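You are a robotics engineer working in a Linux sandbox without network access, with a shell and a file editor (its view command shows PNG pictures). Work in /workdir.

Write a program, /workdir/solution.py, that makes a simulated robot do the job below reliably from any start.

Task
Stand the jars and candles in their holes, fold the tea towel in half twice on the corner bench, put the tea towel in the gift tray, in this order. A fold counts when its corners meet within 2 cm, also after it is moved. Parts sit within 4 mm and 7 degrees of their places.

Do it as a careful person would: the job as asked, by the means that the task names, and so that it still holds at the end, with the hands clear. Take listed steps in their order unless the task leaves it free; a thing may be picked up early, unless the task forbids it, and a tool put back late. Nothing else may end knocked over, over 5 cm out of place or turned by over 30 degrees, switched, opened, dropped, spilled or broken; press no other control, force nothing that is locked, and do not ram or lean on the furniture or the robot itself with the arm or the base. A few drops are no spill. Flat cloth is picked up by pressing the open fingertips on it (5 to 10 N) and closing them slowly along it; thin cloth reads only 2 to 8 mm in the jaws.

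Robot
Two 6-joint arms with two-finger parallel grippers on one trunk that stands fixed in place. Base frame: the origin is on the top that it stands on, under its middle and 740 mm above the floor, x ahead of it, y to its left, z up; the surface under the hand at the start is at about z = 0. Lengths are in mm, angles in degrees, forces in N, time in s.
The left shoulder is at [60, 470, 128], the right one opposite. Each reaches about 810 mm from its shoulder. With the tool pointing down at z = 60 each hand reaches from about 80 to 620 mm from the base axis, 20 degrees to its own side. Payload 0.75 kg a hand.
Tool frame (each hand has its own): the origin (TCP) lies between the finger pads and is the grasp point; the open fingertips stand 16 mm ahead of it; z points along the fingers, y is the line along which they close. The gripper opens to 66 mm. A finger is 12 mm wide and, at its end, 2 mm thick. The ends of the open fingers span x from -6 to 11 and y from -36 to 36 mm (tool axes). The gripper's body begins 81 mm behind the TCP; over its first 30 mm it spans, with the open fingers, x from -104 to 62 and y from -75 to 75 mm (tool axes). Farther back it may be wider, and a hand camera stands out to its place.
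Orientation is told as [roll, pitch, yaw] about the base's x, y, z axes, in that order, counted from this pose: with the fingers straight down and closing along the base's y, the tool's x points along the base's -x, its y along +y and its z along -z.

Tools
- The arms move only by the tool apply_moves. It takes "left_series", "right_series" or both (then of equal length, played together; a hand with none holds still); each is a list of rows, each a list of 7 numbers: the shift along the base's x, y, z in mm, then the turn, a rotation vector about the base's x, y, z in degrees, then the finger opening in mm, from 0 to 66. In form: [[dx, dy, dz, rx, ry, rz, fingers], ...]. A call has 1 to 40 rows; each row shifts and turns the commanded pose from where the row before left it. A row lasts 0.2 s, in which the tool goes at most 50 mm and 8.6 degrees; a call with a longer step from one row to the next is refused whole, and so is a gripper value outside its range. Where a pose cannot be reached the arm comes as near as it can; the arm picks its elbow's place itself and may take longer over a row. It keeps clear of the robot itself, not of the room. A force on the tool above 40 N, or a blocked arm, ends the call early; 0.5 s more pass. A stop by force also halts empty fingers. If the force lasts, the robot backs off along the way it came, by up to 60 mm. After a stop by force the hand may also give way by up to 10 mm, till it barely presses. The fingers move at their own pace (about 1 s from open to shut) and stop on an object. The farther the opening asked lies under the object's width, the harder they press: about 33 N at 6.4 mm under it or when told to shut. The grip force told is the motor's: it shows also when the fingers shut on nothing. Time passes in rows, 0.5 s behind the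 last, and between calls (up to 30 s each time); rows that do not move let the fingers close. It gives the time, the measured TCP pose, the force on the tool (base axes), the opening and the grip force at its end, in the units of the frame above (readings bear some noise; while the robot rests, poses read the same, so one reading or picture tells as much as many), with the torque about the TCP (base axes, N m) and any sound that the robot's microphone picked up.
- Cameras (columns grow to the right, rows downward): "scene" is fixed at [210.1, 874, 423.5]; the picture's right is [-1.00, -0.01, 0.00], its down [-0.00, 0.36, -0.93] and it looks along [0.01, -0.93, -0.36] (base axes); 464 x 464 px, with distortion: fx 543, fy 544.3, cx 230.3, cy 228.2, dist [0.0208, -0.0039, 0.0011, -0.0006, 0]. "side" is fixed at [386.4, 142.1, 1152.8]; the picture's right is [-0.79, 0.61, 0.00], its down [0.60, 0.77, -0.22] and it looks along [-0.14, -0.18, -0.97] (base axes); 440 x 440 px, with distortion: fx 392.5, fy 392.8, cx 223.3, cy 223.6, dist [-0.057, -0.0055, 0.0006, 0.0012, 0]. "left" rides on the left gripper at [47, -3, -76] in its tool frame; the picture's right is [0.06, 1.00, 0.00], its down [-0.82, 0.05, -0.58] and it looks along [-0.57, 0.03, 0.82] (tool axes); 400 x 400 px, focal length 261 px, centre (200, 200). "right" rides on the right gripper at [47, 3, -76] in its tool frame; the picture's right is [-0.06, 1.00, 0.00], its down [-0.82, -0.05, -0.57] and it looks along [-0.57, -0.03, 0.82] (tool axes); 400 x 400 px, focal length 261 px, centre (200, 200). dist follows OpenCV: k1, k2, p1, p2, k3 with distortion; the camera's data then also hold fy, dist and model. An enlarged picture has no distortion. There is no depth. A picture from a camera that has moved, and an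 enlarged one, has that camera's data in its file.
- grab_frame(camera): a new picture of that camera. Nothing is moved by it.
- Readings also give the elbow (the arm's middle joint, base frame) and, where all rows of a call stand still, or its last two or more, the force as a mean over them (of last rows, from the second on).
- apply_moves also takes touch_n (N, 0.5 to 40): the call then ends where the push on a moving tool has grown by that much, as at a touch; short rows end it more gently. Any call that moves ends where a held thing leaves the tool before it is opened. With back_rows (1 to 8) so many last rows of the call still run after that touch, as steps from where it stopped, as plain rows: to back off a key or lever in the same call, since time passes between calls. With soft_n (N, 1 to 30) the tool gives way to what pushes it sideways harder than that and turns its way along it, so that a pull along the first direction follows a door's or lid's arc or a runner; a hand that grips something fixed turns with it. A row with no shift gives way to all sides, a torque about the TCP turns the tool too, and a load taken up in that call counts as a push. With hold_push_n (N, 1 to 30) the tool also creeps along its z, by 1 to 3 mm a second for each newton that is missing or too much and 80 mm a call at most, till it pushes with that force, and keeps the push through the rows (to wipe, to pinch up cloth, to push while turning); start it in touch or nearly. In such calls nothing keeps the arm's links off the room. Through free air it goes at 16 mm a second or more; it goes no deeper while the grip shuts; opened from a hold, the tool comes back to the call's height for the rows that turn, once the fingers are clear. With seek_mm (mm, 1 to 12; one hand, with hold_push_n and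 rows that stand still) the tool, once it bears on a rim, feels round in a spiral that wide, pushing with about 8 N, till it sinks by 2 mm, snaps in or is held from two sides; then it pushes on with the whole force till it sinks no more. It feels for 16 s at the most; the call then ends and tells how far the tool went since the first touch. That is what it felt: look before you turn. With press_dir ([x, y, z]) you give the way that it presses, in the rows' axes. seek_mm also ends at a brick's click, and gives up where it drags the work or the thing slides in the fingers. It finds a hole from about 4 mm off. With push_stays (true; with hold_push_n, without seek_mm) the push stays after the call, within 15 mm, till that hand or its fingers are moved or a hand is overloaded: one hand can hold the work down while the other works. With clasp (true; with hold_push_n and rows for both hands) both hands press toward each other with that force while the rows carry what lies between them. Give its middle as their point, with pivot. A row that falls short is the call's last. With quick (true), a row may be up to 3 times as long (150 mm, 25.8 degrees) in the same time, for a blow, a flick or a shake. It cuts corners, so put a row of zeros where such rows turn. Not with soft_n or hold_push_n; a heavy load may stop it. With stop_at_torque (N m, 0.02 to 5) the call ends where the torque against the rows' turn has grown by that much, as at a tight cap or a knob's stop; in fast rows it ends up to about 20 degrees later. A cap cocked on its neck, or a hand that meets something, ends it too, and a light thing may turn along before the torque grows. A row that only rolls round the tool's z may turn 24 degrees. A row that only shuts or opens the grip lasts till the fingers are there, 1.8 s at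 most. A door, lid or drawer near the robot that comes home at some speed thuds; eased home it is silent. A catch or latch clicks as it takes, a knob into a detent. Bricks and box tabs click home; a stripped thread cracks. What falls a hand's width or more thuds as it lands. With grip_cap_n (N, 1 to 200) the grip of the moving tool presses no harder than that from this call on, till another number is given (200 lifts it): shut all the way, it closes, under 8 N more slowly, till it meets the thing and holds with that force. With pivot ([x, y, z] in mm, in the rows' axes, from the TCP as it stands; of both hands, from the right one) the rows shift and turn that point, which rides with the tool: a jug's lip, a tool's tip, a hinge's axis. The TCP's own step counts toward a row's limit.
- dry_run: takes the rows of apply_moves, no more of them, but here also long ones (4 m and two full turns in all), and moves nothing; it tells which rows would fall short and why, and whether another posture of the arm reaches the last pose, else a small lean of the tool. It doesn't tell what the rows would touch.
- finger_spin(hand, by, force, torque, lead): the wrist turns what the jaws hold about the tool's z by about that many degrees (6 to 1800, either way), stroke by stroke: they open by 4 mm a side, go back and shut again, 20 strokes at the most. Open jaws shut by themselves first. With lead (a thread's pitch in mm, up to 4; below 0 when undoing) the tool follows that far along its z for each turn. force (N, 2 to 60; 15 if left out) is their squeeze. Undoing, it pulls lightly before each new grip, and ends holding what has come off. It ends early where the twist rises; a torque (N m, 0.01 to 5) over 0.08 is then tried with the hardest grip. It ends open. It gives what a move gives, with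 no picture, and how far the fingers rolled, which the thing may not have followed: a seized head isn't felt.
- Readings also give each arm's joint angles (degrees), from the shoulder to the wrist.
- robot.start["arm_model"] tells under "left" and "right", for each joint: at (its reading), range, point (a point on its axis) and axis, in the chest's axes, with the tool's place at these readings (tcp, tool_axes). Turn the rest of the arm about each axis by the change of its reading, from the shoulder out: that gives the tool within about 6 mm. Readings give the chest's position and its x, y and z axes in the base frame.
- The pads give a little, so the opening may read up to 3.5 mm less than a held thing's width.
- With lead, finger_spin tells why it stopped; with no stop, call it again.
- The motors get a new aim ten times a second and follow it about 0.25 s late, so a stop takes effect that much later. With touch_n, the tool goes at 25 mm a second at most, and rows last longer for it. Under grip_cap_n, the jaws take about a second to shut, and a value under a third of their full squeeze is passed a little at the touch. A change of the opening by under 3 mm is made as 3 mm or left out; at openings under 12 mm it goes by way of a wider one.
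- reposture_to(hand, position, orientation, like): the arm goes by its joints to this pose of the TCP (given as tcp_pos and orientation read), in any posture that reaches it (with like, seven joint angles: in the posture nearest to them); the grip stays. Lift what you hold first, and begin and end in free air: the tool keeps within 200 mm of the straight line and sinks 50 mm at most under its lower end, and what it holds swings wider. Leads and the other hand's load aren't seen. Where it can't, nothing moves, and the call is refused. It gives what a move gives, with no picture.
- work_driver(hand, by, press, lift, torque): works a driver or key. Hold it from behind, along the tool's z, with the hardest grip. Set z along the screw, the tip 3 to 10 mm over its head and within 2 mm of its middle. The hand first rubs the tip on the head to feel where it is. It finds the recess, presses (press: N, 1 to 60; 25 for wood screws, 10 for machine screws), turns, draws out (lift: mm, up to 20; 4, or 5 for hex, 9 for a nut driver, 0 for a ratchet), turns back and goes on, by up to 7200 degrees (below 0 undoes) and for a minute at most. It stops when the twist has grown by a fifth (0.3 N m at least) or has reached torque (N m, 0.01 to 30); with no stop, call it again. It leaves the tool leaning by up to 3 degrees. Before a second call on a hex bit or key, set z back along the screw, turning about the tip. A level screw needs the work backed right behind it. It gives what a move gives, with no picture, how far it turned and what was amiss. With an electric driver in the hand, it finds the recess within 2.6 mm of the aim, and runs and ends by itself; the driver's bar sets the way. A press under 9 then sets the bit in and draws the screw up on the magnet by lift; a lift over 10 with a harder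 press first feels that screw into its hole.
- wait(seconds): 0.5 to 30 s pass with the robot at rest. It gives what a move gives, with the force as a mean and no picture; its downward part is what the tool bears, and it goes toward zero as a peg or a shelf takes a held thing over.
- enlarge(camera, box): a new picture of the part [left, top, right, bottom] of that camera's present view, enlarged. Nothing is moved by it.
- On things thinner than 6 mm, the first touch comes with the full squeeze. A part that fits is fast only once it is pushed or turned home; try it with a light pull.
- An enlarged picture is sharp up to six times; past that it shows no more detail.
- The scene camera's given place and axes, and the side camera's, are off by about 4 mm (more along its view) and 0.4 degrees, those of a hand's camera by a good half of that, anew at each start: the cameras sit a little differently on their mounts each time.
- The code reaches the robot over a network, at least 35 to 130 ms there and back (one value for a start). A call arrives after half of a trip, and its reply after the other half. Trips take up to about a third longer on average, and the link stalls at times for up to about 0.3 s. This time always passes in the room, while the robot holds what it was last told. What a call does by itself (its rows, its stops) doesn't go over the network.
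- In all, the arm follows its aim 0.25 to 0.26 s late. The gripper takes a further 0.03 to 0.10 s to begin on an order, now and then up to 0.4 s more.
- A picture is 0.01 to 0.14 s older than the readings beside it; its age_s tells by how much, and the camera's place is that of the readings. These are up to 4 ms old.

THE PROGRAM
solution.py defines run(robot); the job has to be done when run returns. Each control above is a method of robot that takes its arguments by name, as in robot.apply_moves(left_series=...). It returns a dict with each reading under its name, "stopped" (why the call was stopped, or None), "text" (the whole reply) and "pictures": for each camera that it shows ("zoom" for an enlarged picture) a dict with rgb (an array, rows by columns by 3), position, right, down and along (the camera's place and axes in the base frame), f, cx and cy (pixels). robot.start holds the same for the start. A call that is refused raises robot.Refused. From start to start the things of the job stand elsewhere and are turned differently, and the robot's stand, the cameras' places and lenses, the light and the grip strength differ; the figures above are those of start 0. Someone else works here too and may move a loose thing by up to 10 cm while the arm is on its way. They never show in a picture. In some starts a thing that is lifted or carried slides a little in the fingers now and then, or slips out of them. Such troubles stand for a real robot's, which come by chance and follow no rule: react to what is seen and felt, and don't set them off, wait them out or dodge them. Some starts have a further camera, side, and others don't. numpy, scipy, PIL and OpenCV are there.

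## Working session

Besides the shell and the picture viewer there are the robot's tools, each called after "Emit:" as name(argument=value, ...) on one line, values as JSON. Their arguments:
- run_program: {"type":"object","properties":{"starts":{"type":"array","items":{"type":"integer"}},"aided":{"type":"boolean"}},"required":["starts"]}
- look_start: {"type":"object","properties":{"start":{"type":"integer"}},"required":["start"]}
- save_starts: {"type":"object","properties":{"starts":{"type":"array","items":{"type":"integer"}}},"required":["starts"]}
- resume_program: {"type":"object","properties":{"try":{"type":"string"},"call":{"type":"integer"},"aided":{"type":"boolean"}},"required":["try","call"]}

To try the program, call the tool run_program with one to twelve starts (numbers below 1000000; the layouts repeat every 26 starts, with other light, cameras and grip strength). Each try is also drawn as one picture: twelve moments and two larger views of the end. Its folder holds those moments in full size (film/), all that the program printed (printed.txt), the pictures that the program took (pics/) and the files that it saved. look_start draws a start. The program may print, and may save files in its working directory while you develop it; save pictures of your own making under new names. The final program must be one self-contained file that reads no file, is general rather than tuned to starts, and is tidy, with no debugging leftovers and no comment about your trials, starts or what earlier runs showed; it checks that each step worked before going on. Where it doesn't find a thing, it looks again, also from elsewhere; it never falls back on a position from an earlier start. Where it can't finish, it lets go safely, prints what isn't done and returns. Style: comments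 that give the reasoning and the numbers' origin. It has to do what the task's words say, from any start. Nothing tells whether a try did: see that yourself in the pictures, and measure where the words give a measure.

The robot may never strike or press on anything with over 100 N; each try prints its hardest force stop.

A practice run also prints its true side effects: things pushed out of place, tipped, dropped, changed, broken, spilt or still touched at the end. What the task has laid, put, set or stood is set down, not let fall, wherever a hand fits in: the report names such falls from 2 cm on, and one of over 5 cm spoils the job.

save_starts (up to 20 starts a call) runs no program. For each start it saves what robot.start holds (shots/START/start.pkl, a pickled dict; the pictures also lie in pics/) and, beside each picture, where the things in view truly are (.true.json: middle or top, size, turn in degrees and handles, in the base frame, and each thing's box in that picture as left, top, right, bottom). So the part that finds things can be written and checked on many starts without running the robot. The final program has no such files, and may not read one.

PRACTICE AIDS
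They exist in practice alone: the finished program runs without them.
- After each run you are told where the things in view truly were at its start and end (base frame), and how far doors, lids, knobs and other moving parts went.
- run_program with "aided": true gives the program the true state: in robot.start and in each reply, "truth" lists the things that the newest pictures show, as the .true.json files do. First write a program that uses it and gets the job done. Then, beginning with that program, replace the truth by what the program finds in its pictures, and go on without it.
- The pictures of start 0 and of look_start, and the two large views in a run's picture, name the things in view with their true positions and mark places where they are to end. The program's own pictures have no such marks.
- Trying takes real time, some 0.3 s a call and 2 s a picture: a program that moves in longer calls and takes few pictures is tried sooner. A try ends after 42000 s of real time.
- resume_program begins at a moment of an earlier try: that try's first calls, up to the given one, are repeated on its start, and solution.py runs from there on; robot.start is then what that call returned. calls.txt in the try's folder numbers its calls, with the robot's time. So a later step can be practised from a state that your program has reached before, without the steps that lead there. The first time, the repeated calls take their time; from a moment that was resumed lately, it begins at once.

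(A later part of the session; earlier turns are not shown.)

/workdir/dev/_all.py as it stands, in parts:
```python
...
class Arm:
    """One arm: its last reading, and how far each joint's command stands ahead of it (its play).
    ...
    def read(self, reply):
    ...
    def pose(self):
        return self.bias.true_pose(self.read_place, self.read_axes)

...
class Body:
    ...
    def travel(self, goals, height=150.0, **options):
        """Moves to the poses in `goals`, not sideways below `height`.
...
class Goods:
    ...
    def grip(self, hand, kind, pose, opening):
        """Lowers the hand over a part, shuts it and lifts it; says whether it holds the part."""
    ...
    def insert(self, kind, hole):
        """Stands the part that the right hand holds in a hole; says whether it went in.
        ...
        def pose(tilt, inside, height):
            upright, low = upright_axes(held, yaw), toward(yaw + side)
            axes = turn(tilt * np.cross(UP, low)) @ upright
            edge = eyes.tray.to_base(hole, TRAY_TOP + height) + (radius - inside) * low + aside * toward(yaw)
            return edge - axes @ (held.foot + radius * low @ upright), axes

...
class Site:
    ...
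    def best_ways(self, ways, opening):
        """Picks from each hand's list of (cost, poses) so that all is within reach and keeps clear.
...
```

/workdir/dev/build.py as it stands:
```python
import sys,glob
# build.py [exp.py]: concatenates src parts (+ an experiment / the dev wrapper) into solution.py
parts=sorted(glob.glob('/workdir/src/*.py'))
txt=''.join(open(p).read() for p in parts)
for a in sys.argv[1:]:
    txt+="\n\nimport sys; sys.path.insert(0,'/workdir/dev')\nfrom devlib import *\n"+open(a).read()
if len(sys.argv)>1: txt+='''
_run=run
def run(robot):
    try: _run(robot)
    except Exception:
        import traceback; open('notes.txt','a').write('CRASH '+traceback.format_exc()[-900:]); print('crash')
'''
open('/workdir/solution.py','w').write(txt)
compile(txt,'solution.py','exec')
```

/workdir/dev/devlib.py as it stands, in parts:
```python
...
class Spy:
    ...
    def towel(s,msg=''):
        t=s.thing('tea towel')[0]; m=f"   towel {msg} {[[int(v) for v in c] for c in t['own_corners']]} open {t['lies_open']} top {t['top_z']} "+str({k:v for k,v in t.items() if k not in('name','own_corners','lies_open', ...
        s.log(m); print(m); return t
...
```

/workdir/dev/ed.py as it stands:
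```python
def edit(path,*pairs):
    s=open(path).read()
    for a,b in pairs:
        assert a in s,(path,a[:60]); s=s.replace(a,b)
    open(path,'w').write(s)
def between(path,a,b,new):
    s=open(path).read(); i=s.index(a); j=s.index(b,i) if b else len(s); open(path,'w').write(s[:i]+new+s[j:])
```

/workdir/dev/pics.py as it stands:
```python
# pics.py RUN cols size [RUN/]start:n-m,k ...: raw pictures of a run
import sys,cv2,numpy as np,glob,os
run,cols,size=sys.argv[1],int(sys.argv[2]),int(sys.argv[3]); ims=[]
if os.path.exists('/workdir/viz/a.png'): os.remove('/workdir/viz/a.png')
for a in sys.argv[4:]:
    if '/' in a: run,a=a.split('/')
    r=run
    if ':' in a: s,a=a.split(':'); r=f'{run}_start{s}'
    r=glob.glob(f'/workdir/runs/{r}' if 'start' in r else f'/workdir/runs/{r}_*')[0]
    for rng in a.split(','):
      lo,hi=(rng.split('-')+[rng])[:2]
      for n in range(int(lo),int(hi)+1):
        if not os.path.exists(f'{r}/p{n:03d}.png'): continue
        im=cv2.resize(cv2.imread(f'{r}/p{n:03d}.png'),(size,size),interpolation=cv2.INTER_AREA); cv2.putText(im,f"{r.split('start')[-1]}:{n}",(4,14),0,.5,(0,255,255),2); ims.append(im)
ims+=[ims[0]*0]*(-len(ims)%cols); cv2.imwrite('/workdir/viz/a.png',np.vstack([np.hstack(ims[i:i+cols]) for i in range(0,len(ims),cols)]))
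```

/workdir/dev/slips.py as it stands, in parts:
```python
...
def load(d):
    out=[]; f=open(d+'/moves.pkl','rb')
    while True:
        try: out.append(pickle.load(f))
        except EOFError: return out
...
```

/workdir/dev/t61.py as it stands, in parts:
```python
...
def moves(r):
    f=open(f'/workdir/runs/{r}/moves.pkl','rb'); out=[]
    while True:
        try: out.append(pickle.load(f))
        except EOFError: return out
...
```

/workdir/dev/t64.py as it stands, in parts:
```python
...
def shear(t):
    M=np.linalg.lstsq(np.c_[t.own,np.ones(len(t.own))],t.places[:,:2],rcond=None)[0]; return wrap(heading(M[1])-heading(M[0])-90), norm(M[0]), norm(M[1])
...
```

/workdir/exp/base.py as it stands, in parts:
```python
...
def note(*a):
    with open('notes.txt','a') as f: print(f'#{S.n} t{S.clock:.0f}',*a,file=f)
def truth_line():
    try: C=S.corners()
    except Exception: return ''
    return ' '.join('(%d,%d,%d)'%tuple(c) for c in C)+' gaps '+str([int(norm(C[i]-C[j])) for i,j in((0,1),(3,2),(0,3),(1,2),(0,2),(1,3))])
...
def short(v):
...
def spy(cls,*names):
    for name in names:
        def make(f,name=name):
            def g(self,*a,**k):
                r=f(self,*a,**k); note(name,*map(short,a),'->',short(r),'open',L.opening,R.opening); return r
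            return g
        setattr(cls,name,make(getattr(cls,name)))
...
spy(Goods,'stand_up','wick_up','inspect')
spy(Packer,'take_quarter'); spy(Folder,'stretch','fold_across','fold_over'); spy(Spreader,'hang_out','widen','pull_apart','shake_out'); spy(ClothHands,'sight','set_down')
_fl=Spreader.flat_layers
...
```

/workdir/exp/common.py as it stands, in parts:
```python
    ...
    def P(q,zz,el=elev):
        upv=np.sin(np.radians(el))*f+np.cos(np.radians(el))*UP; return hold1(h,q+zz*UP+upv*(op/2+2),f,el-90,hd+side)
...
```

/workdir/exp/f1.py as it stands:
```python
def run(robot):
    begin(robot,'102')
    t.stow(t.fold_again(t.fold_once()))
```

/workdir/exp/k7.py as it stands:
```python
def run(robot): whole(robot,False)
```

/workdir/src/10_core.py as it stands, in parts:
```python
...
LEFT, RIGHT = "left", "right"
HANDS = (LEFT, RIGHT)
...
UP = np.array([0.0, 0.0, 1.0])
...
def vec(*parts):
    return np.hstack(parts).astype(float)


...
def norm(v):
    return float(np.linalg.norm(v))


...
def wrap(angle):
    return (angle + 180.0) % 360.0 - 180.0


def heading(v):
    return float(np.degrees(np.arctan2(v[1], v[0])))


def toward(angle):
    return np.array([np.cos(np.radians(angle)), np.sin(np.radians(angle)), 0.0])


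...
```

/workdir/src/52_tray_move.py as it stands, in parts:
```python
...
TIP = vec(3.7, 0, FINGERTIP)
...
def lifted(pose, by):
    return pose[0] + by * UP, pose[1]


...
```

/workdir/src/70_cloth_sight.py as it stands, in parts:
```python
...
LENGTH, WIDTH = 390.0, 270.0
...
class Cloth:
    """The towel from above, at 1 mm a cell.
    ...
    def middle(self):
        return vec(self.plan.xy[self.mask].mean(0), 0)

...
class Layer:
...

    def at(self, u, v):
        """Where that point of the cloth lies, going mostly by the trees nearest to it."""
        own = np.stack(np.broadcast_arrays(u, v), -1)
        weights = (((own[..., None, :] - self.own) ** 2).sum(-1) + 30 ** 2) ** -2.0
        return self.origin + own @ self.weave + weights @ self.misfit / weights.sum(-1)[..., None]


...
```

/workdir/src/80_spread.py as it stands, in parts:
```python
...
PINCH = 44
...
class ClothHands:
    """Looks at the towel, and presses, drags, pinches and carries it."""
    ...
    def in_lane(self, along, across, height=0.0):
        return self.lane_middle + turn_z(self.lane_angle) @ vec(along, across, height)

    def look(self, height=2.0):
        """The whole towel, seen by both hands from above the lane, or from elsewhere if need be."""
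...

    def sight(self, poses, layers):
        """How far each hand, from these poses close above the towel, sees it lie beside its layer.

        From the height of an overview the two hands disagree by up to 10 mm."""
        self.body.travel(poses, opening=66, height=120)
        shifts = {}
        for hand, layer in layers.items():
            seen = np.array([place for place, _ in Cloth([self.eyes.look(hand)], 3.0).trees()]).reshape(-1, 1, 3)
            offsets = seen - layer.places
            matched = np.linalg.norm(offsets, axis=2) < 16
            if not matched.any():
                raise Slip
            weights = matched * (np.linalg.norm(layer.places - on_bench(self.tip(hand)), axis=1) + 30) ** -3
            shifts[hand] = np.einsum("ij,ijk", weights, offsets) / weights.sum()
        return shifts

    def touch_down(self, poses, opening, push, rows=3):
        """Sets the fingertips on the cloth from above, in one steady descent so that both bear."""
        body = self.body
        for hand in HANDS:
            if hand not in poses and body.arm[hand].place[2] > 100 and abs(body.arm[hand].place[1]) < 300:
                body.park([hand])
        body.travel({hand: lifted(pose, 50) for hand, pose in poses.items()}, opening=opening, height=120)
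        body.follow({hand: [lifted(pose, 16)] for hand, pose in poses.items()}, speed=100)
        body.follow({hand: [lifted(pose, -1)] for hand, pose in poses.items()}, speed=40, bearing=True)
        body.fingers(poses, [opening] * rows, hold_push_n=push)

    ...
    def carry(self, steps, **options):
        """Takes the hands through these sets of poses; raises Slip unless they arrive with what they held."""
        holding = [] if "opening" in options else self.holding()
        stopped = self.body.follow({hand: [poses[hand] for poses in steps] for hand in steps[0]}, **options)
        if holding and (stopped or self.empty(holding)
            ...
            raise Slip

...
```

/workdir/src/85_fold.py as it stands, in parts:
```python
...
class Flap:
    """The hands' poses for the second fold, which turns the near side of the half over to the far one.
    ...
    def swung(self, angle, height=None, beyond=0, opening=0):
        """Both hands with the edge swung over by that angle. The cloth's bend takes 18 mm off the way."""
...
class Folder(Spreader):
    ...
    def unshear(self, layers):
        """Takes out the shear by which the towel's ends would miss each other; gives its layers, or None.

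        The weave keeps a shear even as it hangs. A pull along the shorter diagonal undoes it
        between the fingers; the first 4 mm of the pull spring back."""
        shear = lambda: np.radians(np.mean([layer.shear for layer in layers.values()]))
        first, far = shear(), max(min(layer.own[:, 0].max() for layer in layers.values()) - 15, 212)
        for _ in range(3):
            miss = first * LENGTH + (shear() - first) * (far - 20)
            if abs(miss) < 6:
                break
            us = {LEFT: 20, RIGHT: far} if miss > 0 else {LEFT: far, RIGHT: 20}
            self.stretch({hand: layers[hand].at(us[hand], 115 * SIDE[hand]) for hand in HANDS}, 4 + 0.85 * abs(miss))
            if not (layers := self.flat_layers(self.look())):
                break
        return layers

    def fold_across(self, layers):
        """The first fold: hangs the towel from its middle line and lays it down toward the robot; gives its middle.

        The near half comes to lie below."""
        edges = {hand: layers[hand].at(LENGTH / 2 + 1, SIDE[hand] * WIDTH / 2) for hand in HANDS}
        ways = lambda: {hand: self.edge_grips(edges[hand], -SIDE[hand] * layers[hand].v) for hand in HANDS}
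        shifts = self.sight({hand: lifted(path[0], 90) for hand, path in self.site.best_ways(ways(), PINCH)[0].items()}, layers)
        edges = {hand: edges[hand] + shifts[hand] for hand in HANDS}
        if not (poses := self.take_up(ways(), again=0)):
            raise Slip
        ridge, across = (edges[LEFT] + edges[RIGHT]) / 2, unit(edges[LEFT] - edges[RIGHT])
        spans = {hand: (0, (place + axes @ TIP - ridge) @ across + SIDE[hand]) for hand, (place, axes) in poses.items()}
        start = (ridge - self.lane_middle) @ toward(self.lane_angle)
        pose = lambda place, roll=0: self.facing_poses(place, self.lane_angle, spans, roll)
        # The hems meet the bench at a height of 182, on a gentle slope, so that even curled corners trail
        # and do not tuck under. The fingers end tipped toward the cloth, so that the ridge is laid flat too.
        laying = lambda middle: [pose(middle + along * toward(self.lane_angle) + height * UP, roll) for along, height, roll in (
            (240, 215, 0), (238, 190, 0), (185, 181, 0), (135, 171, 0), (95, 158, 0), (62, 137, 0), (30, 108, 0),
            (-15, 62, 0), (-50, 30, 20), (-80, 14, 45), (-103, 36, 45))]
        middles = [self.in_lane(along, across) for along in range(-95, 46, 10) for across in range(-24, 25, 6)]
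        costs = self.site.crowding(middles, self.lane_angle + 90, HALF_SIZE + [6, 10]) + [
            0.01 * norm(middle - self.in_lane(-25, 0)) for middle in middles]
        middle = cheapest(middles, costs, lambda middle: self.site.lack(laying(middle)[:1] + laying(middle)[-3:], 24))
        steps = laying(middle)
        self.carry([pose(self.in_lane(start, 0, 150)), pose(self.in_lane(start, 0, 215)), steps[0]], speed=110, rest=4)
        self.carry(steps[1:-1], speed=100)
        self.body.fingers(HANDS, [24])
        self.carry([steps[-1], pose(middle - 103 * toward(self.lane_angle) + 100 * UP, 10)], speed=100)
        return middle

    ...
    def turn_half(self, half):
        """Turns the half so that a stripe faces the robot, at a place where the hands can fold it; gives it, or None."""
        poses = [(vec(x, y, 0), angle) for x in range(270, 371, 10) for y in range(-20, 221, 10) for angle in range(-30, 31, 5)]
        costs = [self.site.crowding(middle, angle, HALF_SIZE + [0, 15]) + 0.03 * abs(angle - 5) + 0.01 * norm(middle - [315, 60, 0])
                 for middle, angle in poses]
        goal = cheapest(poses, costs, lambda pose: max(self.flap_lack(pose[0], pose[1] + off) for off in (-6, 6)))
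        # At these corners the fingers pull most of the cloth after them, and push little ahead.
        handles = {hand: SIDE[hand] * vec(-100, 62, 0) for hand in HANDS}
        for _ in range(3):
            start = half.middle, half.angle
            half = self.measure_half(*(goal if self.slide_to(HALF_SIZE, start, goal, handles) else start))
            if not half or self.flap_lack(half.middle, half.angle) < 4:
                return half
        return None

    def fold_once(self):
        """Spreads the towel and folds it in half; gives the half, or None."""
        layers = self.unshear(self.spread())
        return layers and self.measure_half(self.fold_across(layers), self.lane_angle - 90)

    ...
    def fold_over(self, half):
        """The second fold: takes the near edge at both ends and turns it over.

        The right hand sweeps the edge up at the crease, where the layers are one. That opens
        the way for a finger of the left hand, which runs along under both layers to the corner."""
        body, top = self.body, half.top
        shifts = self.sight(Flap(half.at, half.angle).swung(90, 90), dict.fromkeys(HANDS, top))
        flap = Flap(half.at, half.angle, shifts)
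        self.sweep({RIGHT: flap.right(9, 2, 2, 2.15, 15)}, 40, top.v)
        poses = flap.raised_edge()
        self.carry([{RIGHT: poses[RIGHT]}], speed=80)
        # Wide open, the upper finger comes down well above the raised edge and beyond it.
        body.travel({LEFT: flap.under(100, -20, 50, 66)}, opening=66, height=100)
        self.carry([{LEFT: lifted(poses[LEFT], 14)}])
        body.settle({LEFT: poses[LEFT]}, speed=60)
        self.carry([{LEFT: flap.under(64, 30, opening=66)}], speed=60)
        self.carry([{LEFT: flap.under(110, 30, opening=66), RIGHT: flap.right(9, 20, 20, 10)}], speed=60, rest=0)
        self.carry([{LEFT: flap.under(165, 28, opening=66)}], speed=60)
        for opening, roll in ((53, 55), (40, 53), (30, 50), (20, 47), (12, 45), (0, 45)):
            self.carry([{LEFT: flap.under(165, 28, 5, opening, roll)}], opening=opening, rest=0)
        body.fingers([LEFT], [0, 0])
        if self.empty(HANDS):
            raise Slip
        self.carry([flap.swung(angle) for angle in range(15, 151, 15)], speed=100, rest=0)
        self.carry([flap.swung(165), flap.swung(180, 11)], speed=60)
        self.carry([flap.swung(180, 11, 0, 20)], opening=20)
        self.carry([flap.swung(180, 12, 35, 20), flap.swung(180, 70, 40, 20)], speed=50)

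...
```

```bash
cd /workdir && cat > dev/t90.py <<'EOF'
# fold 2: where the left fingertip was (model) at the grip and at the release, against the true corners before and after
import sys,glob,re,pickle,numpy as np
sys.path.insert(0,'/workdir/dev')
exec(''.join(open(p).read() for p in sorted(glob.glob('/workdir/src/*.py'))))
np.set_printoptions(precision=0,suppress=True)
run=sys.argv[1]
for d in sorted(glob.glob(f'/workdir/runs/{run}_start*'),key=lambda d:int(d.split('start')[-1])):
    lines=open(d+'/notes.txt').read().split('\n'); ms=[]; f=open(d+'/moves.pkl','rb')
    while 1:
        try: ms.append(pickle.load(f))
        except EOFError: break
    terms=pickle.load(open(d+'/cal.pkl','rb'))[4]
    def tip(r,h):
        a=Arm(h); a.bias.terms=terms[h]; a.read(r); p,x=a.pose; return p+x@TIP
    cs=lambda l:np.array(re.findall(r'\((-?\d+),(-?\d+),(-?\d+)\)',l)[-4:],float)
    for i,l in enumerate(lines):
        if ' fold_over ' in l and 'SLIP' not in l:
            H=[x for x in lines[:i] if ' HALF ' in x][-1]; sg=[x for x in lines[:i] if ' sight ' in x][-1]; Q=lines[i+1]
            t0,t1=(float(re.search(r' t(\d+)',x).group(1)) for x in(sg,l)); seq=[r for n,kw,r in ms if t0<=r['clock']<=t1+.6]
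            A,B=cs(H),cs(Q); a=float(re.search(r'\)a(-?\d+)',H).group(1))+90; U=np.array([toward(a+90),toward(a)])
            o=(A[2]+A[3])/2; P=lambda p:U@(p-o)
            g=[k for k,r in enumerate(seq) if r['left_opening']<12]; grip,rel=seq[g[1]],seq[g[-1]]
            print(d.split('start')[-1],'sight',sg.split('->')[1].split('open')[0],'near c0,c1',P(A[0]),P(A[1]),'Lgrip',P(tip(grip,LEFT)),'Lrel',P(tip(rel,LEFT)),'R',P(tip(grip,RIGHT)),P(tip(rel,RIGHT)),'| c2 moved',U@(B[2]-A[2]),'c0',P(B[0]),'c1',P(B[1]),'op',grip['left_opening'],rel['left_opening'],rel['right_opening'])
EOF
python3 dev/t90.py 114; python3 dev/pics.py 114 4 480 7:43,46 10:43,46 8:37,40 4:38,41
```

```text
3 sight  {l:(2,-1,0), r:(4,1,0)}  near c0,c1 [  13. -264.] [  14. -263.] Lgrip [ -21. -234.] Lrel [-25. -42.] R [-170. -245.] [-173.  -31.] | c2 moved [ -7. -10.] c0 [ 6. -3.] c1 [ 4. -7.] op 2.3 2.3 2.9
4 sight  {l:(3,-4,0), r:(3,-3,0)}  near c0,c1 [  12. -272.] [  14. -267.] Lgrip [ -18. -240.] Lrel [-23. -46.] R [-168. -250.] [-175.  -38.] | c2 moved [ 3. -7.] c0 [ 0. -0.] c1 [  5. -16.] op 2.7 2.3 2.3
5 sight  {l:(3,-2,0), r:(3,-2,0)}  near c0,c1 [   4. -271.] [ -12. -257.] Lgrip [ -26. -239.] Lrel [-31. -48.] R [-177. -251.] [-184.  -35.] | c2 moved [ 0. -7.] c0 [-1. -3.] c1 [ -4. -14.] op 2.2 2.2 2.9
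7 sight  {l:(0,2,0), r:(5,-2,0)}  near c0,c1 [   7. -276.] [   7. -269.] Lgrip [ -25. -238.] Lrel [-31. -47.] R [-179. -243.] [-186.  -35.] | c2 moved [ 15. -23.] c0 [-2.  1.] c1 [-3. -7.] op 2.7 2.7 2.2
8 sight  {l:(1,-0,0), r:(2,-1,0)}  near c0,c1 [  10. -270.] [   9. -267.] Lgrip [ -21. -239.] Lrel [-29. -47.] R [-170. -241.] [-174.  -35.] | c2 moved [-5. 14.] c0 [-1.  5.] c1 [-8.  5.] op 2.3 2.3 2.0
10 sight  {l:(-1,3,0), r:(-2,1,0)}  near c0,c1 [  16. -272.] [  14. -267.] Lgrip [ -21. -240.] Lrel [-28. -50.] R [-171. -248.] [-180.  -39.] | c2 moved [  7. -14.] c0 [-8.  2.] c1 [-13.  -9.] op 3.1 3.1 2.0
11 sight  {l:(1,-1,0), r:(-1,-1,0)}  near c0,c1 [   4. -269.] [ -14. -256.] Lgrip [ -30. -236.] Lrel [-34. -42.] R [-182. -242.] [-185.  -33.] | c2 moved [  3. -11.] c0 [-8.  0.] c1 [-13. -14.] op 3.0 2.4 3.2
13 sight  {l:(1,0,0), r:(-1,-1,0)}  near c0,c1 [  21. -262.] [  22. -259.] Lgrip [ -12. -225.] Lrel [-16. -35.] R [-160. -234.] [-169.  -22.] | c2 moved [ 12. -13.] c0 [5. 7.] c1 [ 15. -10.] op 4.3 2.2 1.9
```

View /workdir/viz/a.png

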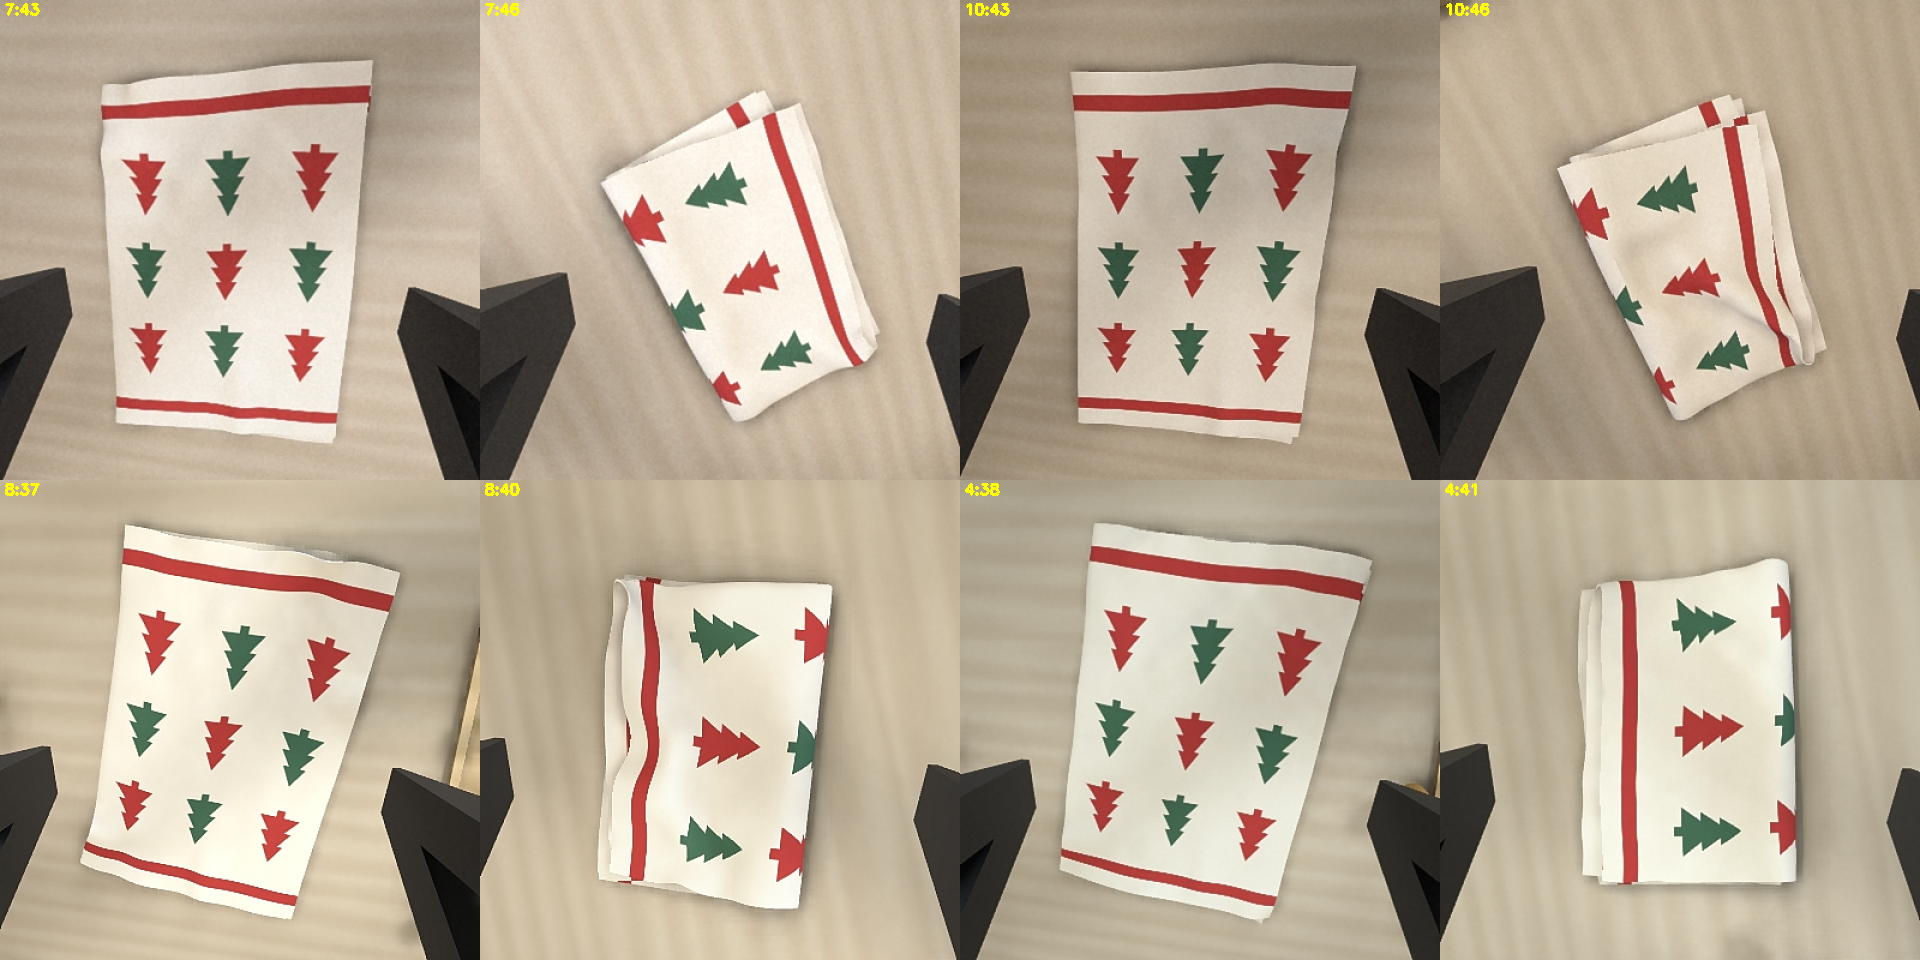

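```bash
cd /workdir && cp -r src src_bak_114 && python3 - <<'EOF'
import sys; sys.path.insert(0,'dev')
from ed import *
edit('src/70_cloth_sight.py',('''    def at(self, u, v):
        """Where that point of the cloth lies''','''    def shift_at(self, place, trees, within):
        """How far the layer has moved at that place, by these trees as seen anew; None if none is near one of its own."""
        pairs = [(old, new - old, wrap(2 * (angle - heading(self.weave[1]))) / 2)
                 for new, angle in trees for old in self.places if norm(new - old) < within]
        if not pairs:
            return None
        olds, shifts, turns = map(np.array, zip(*pairs))
        weights = (np.linalg.norm(olds - place, axis=1) + 30) ** -3
        weights /= weights.sum()
        levers = olds - weights @ olds
        # A tree's heading tells as much about a turn as its place does on a lever of 25 mm.
        turned = weights @ (np.cross(levers, shifts)[:, 2] + 25 ** 2 * np.radians(turns)) / (weights @ (levers ** 2).sum(1) + 25 ** 2)
        return weights @ shifts + turned * np.cross(UP, place - weights @ olds)

    def at(self, u, v):
        """Where that point of the cloth lies'''))
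between('src/80_spread.py','    def sight(self','    def touch_down','''    def shifts_seen(self, layers, places, within):
        """How far each hand sees the towel lie beside its layer, at its place; None where it cannot tell."""
        return {hand: layers[hand].shift_at(places[hand], Cloth([self.eyes.look(hand)], 3.0).trees(), within) for hand in HANDS}

    def sight(self, poses, layers, places):
        """The shifts as seen from these poses close above the towel.

        From the height of an overview the two hands disagree by up to 10 mm."""
        self.body.travel(poses, opening=66, height=120)
        shifts = self.shifts_seen(layers, places, 16)
        if any(shift is None for shift in shifts.values()):
            raise Slip
        return shifts

''')
edit('src/85_fold.py',
('''lays it down toward the robot; gives its middle.

        The near half comes to lie below."""''','''lays it down away from the robot; gives its middle.

        The far half, with the kink left from spreading, comes to lie below."""'''),
('''        shifts = self.sight({hand: lifted(path[0], 90) for hand, path in self.site.best_ways(ways(), PINCH)[0].items()}, layers)
''','''        above = {hand: lifted(path[0], 90) for hand, path in self.site.best_ways(ways(), PINCH)[0].items()}
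        shifts = self.sight(above, layers, edges)
'''),
('''            (240, 215, 0), (238, 190, 0), (185, 181, 0), (135, 171, 0), (95, 158, 0), (62, 137, 0), (30, 108, 0),
            (-15, 62, 0), (-50, 30, 20), (-80, 14, 45), (-103, 36, 45))]''','''            (-190, 215, 0), (-188, 192, 0), (-140, 177, 0), (-95, 158, 0), (-62, 137, 0), (-30, 108, 0),
            (15, 62, 0), (50, 30, -20), (80, 14, -45), (103, 36, -45))]'''),
('for along in range(-95, 46, 10) for across','for along in range(-45, 46, 10) for across'),
('self.in_lane(-25, 0)) for middle','self.in_lane(-10, 0)) for middle'),
('pose(middle - 103 * toward(self.lane_angle) + 100 * UP, 10)','pose(middle + 103 * toward(self.lane_angle) + 100 * UP, -10)'),
('SIDE[hand] * vec(-100, 62, 0)','SIDE[hand] * vec(100, 62, 0)'),
('self.fold_across(layers), self.lane_angle - 90)','self.fold_across(layers), self.lane_angle + 90)'),
('miss = first * LENGTH + (shear() - first) * (far - 20)','miss = first * LENGTH + (shear() - first) * (far - 20) + 5'),
('''        shifts = self.sight(Flap(half.at, half.angle).swung(90, 90), dict.fromkeys(HANDS, top))
''','''        layers = dict.fromkeys(HANDS, top)
        shifts = self.sight(Flap(half.at, half.angle).swung(90, 90), layers,
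                            {hand: half.at(along, depth) for hand, (along, depth) in Flap.GRIPS.items()})
'''),
('''        self.carry([flap.swung(angle) for angle in range(15, 151, 15)], speed=100, rest=0)
''','''        self.carry([flap.swung(angle) for angle in range(15, 91, 15)], speed=100, rest=2)
        # Lifting the edge drags the far side by up to 25 mm, so the landing is aimed anew.
        seen = self.shifts_seen(layers, {hand: half.at(along, WIDTH - depth) for hand, (along, depth) in Flap.GRIPS.items()}, 30)
        flap = Flap(half.at, half.angle, {hand: shifts[hand] if seen[hand] is None else seen[hand] for hand in HANDS})
        self.carry([flap.swung(angle) for angle in range(105, 151, 15)], speed=100, rest=0)
'''))
edit('exp/base.py',("spy(ClothHands,'sight','set_down')","""spy(ClothHands,'set_down')
_ss=ClothHands.shifts_seen
def ss(self,*a):
    r=_ss(self,*a); note('sight',[S.np],'->',short(r),'open',truth_line()); return r
ClothHands.shifts_seen=ss"""))
edit('exp/f1.py',("'102'","'114'"))
EOF
python3 dev/build.py exp/base.py exp/f1.py
```

```text
(no output)
```

Emit:
resume_program(try="114_start11", call=81, aided=true)

```text
start 11: the program ran to its end; ended at 372 s after 99 calls; force stops 0; side effects: none; picture: runs/115_start11/film.png
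truly, at the start (base frame, mm): gift tray middle [280.0, -196.0, 12.0], turned 94.0 degrees; jam jar middle [324.0, 343.0, 33.0], turned -112.0 degrees; jam jar middle [383.0, 365.0, 33.0], turned -84.0 degrees; jam jar middle [456.0, 373.0, 33.0], turned -84.0 degrees; beeswax candle middle [316.0, 289.0, 41.0], turned -84.0 degrees; beeswax candle middle [420.0, 282.0, 41.0], turned -140.0 degrees; beeswax candle middle [474.0, 321.0, 41.0], turned -114.0 degrees; tea towel middle [446.0, 49.0, 22.0], its own corners [[461.0, 158.0, 1.0], [396.0, 45.0, 1.0], [433.0, -62.0, 1.0], [525.0, 94.0, 2.0]], 21% lying open; corner bench top [350.0, 28.0, 0.0], turned -90.0 degrees; gift tray top [337.0, -193.0, 6.0], turned 94.0 degrees; plywood goods board middle [386.0, 333.0, 5.0], turned -84.0 degrees
truly, at the end (base frame, mm): gift tray middle [332.0, -344.0, 12.0], turned 93.0 degrees; jam jar middle [324.0, 343.0, 33.0], turned -112.0 degrees; jam jar middle [383.0, 365.0, 33.0], turned -84.0 degrees; jam jar middle [456.0, 373.0, 33.0], turned -84.0 degrees; beeswax candle middle [316.0, 289.0, 41.0], turned -84.0 degrees; beeswax candle middle [420.0, 282.0, 41.0], turned -140.0 degrees; beeswax candle middle [474.0, 321.0, 41.0], turned -114.0 degrees; tea towel middle [384.0, -347.0, 10.0], its own corners [[328.0, -444.0, 7.0], [324.0, -444.0, 10.0], [323.0, -444.0, 13.0], [334.0, -445.0, 13.0]], 26% lying open; corner bench top [350.0, 28.0, 0.0], turned -90.0 degrees; gift tray top [389.0, -341.0, 6.0], turned 93.0 degrees; plywood goods board middle [386.0, 333.0, 5.0], turned -84.0 degrees; green t-shirt middle [428.0, 560.0, 35.0], its own corners (two of the hem, then the upper outer ends) [[331.0, 539.0, 2.0], [421.0, 525.0, 1.0], [500.0, 489.0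, 1.0], [394.0, 658.0, 1.0]], the middle of its top edge [526.0, 599.0, 8.0], 22% lying open
```

```bash
cd /workdir && cut -c1-220 runs/115_start11/notes.txt; python3 dev/corn.py 115
```

```text
#5 t167 LOOK [1, 2, 3, 4] (489,155,1) (180,162,3) (166,-113,1) (443,-114,1) gaps [309, 277, 272, 275, 419, 381]
#5 t167 FLAT {l:Layer(172,31,0)a-3.1n15s0.1, r:Layer(174,28,0)a-3.1n12s-0.0}
#8 t175 sight [6] -> {l:(1,-0,0), r:(-1,-3,0)} open (489,155,1) (180,162,3) (166,-113,1) (443,-114,1) gaps [309, 277, 272, 275, 419, 381]
#18 t204 fold_across {l:Layer(172,31,0)a-3.1n15s0.1, r:Layer(174,28,0)a-3.1n12s-0.0} -> (305,20,0) open 23.8 23.8
#20 t210 HALF [7] Half(299,23,0)a-0 n9 miss8 drift-0 c196/195 (205,158,1) (202,155,6) (200,-119,2) (202,-113,1) gaps [6, 6, 271, 274, 277, 268]
#28 t238 HALF [8] Half(346,50,0)a-81 n9 miss4 drift-3 c196/194 (455,168,1) (454,169,9) (196,121,2) (202,119,1) gaps [8, 6, 257, 262, 263, 257]
#31 t242 sight [10] -> {l:(1,-1,0), r:(-0,-5,0)} open (455,168,1) (454,169,9) (196,121,2) (202,119,1) gaps [8, 6, 257, 262, 263, 257]
#54 t277 sight [12] -> {l:(-6,-3,0), r:(-7,-11,0)} open (452,162,1) (451,164,8) (319,126,130) (319,126,124) gaps [7, 6, 184, 183, 188, 179]
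#58 t285 fold_over Half(346,50,0)a-81 n9 miss4 drift-3 c196/194 -> None open 19.7 20.0
#60 t289 QUARTER [13] ('(403,56,0)', 11, 139, 202, 0.96) (446,164,1) (447,166,5) (445,163,8) (437,159,8) gaps [4, 8, 12, 4, 7, 12]
#68 t312 QUARTER [14] ('(402,59,0)', -70, 139, 201, 0.96) (515,27,1) (516,26,5) (515,28,7) (510,37,8) gaps [4, 10, 13, 3, 6, 12]
#92 t350 take_quarter Quarter -> Scoop open 23.8 3.0
#99 t372 QUARTER [16] ('(389,-345,0)', 183, 140, 202, 0.94) (328,-444,7) (324,-444,10) (323,-444,13) (334,-445,13) gaps [5, 11, 8, 3, 7, 10]
11 half top-bottom: left [-1. -1.] right [-3. -6.] w 263
  fold2  c3( -2, -9,z 8) c0(  1,  1,z 1) c1(  3,  3,z 5) max 13 139x202
  bay    c3(  2,-11,z13) c0(  0, -5,z 7) c1(  0, -1,z10) max 11 140x202
```

```bash
cd /workdir && python3 dev/build.py exp/base.py exp/k7.py
```

```text
(no output)
```

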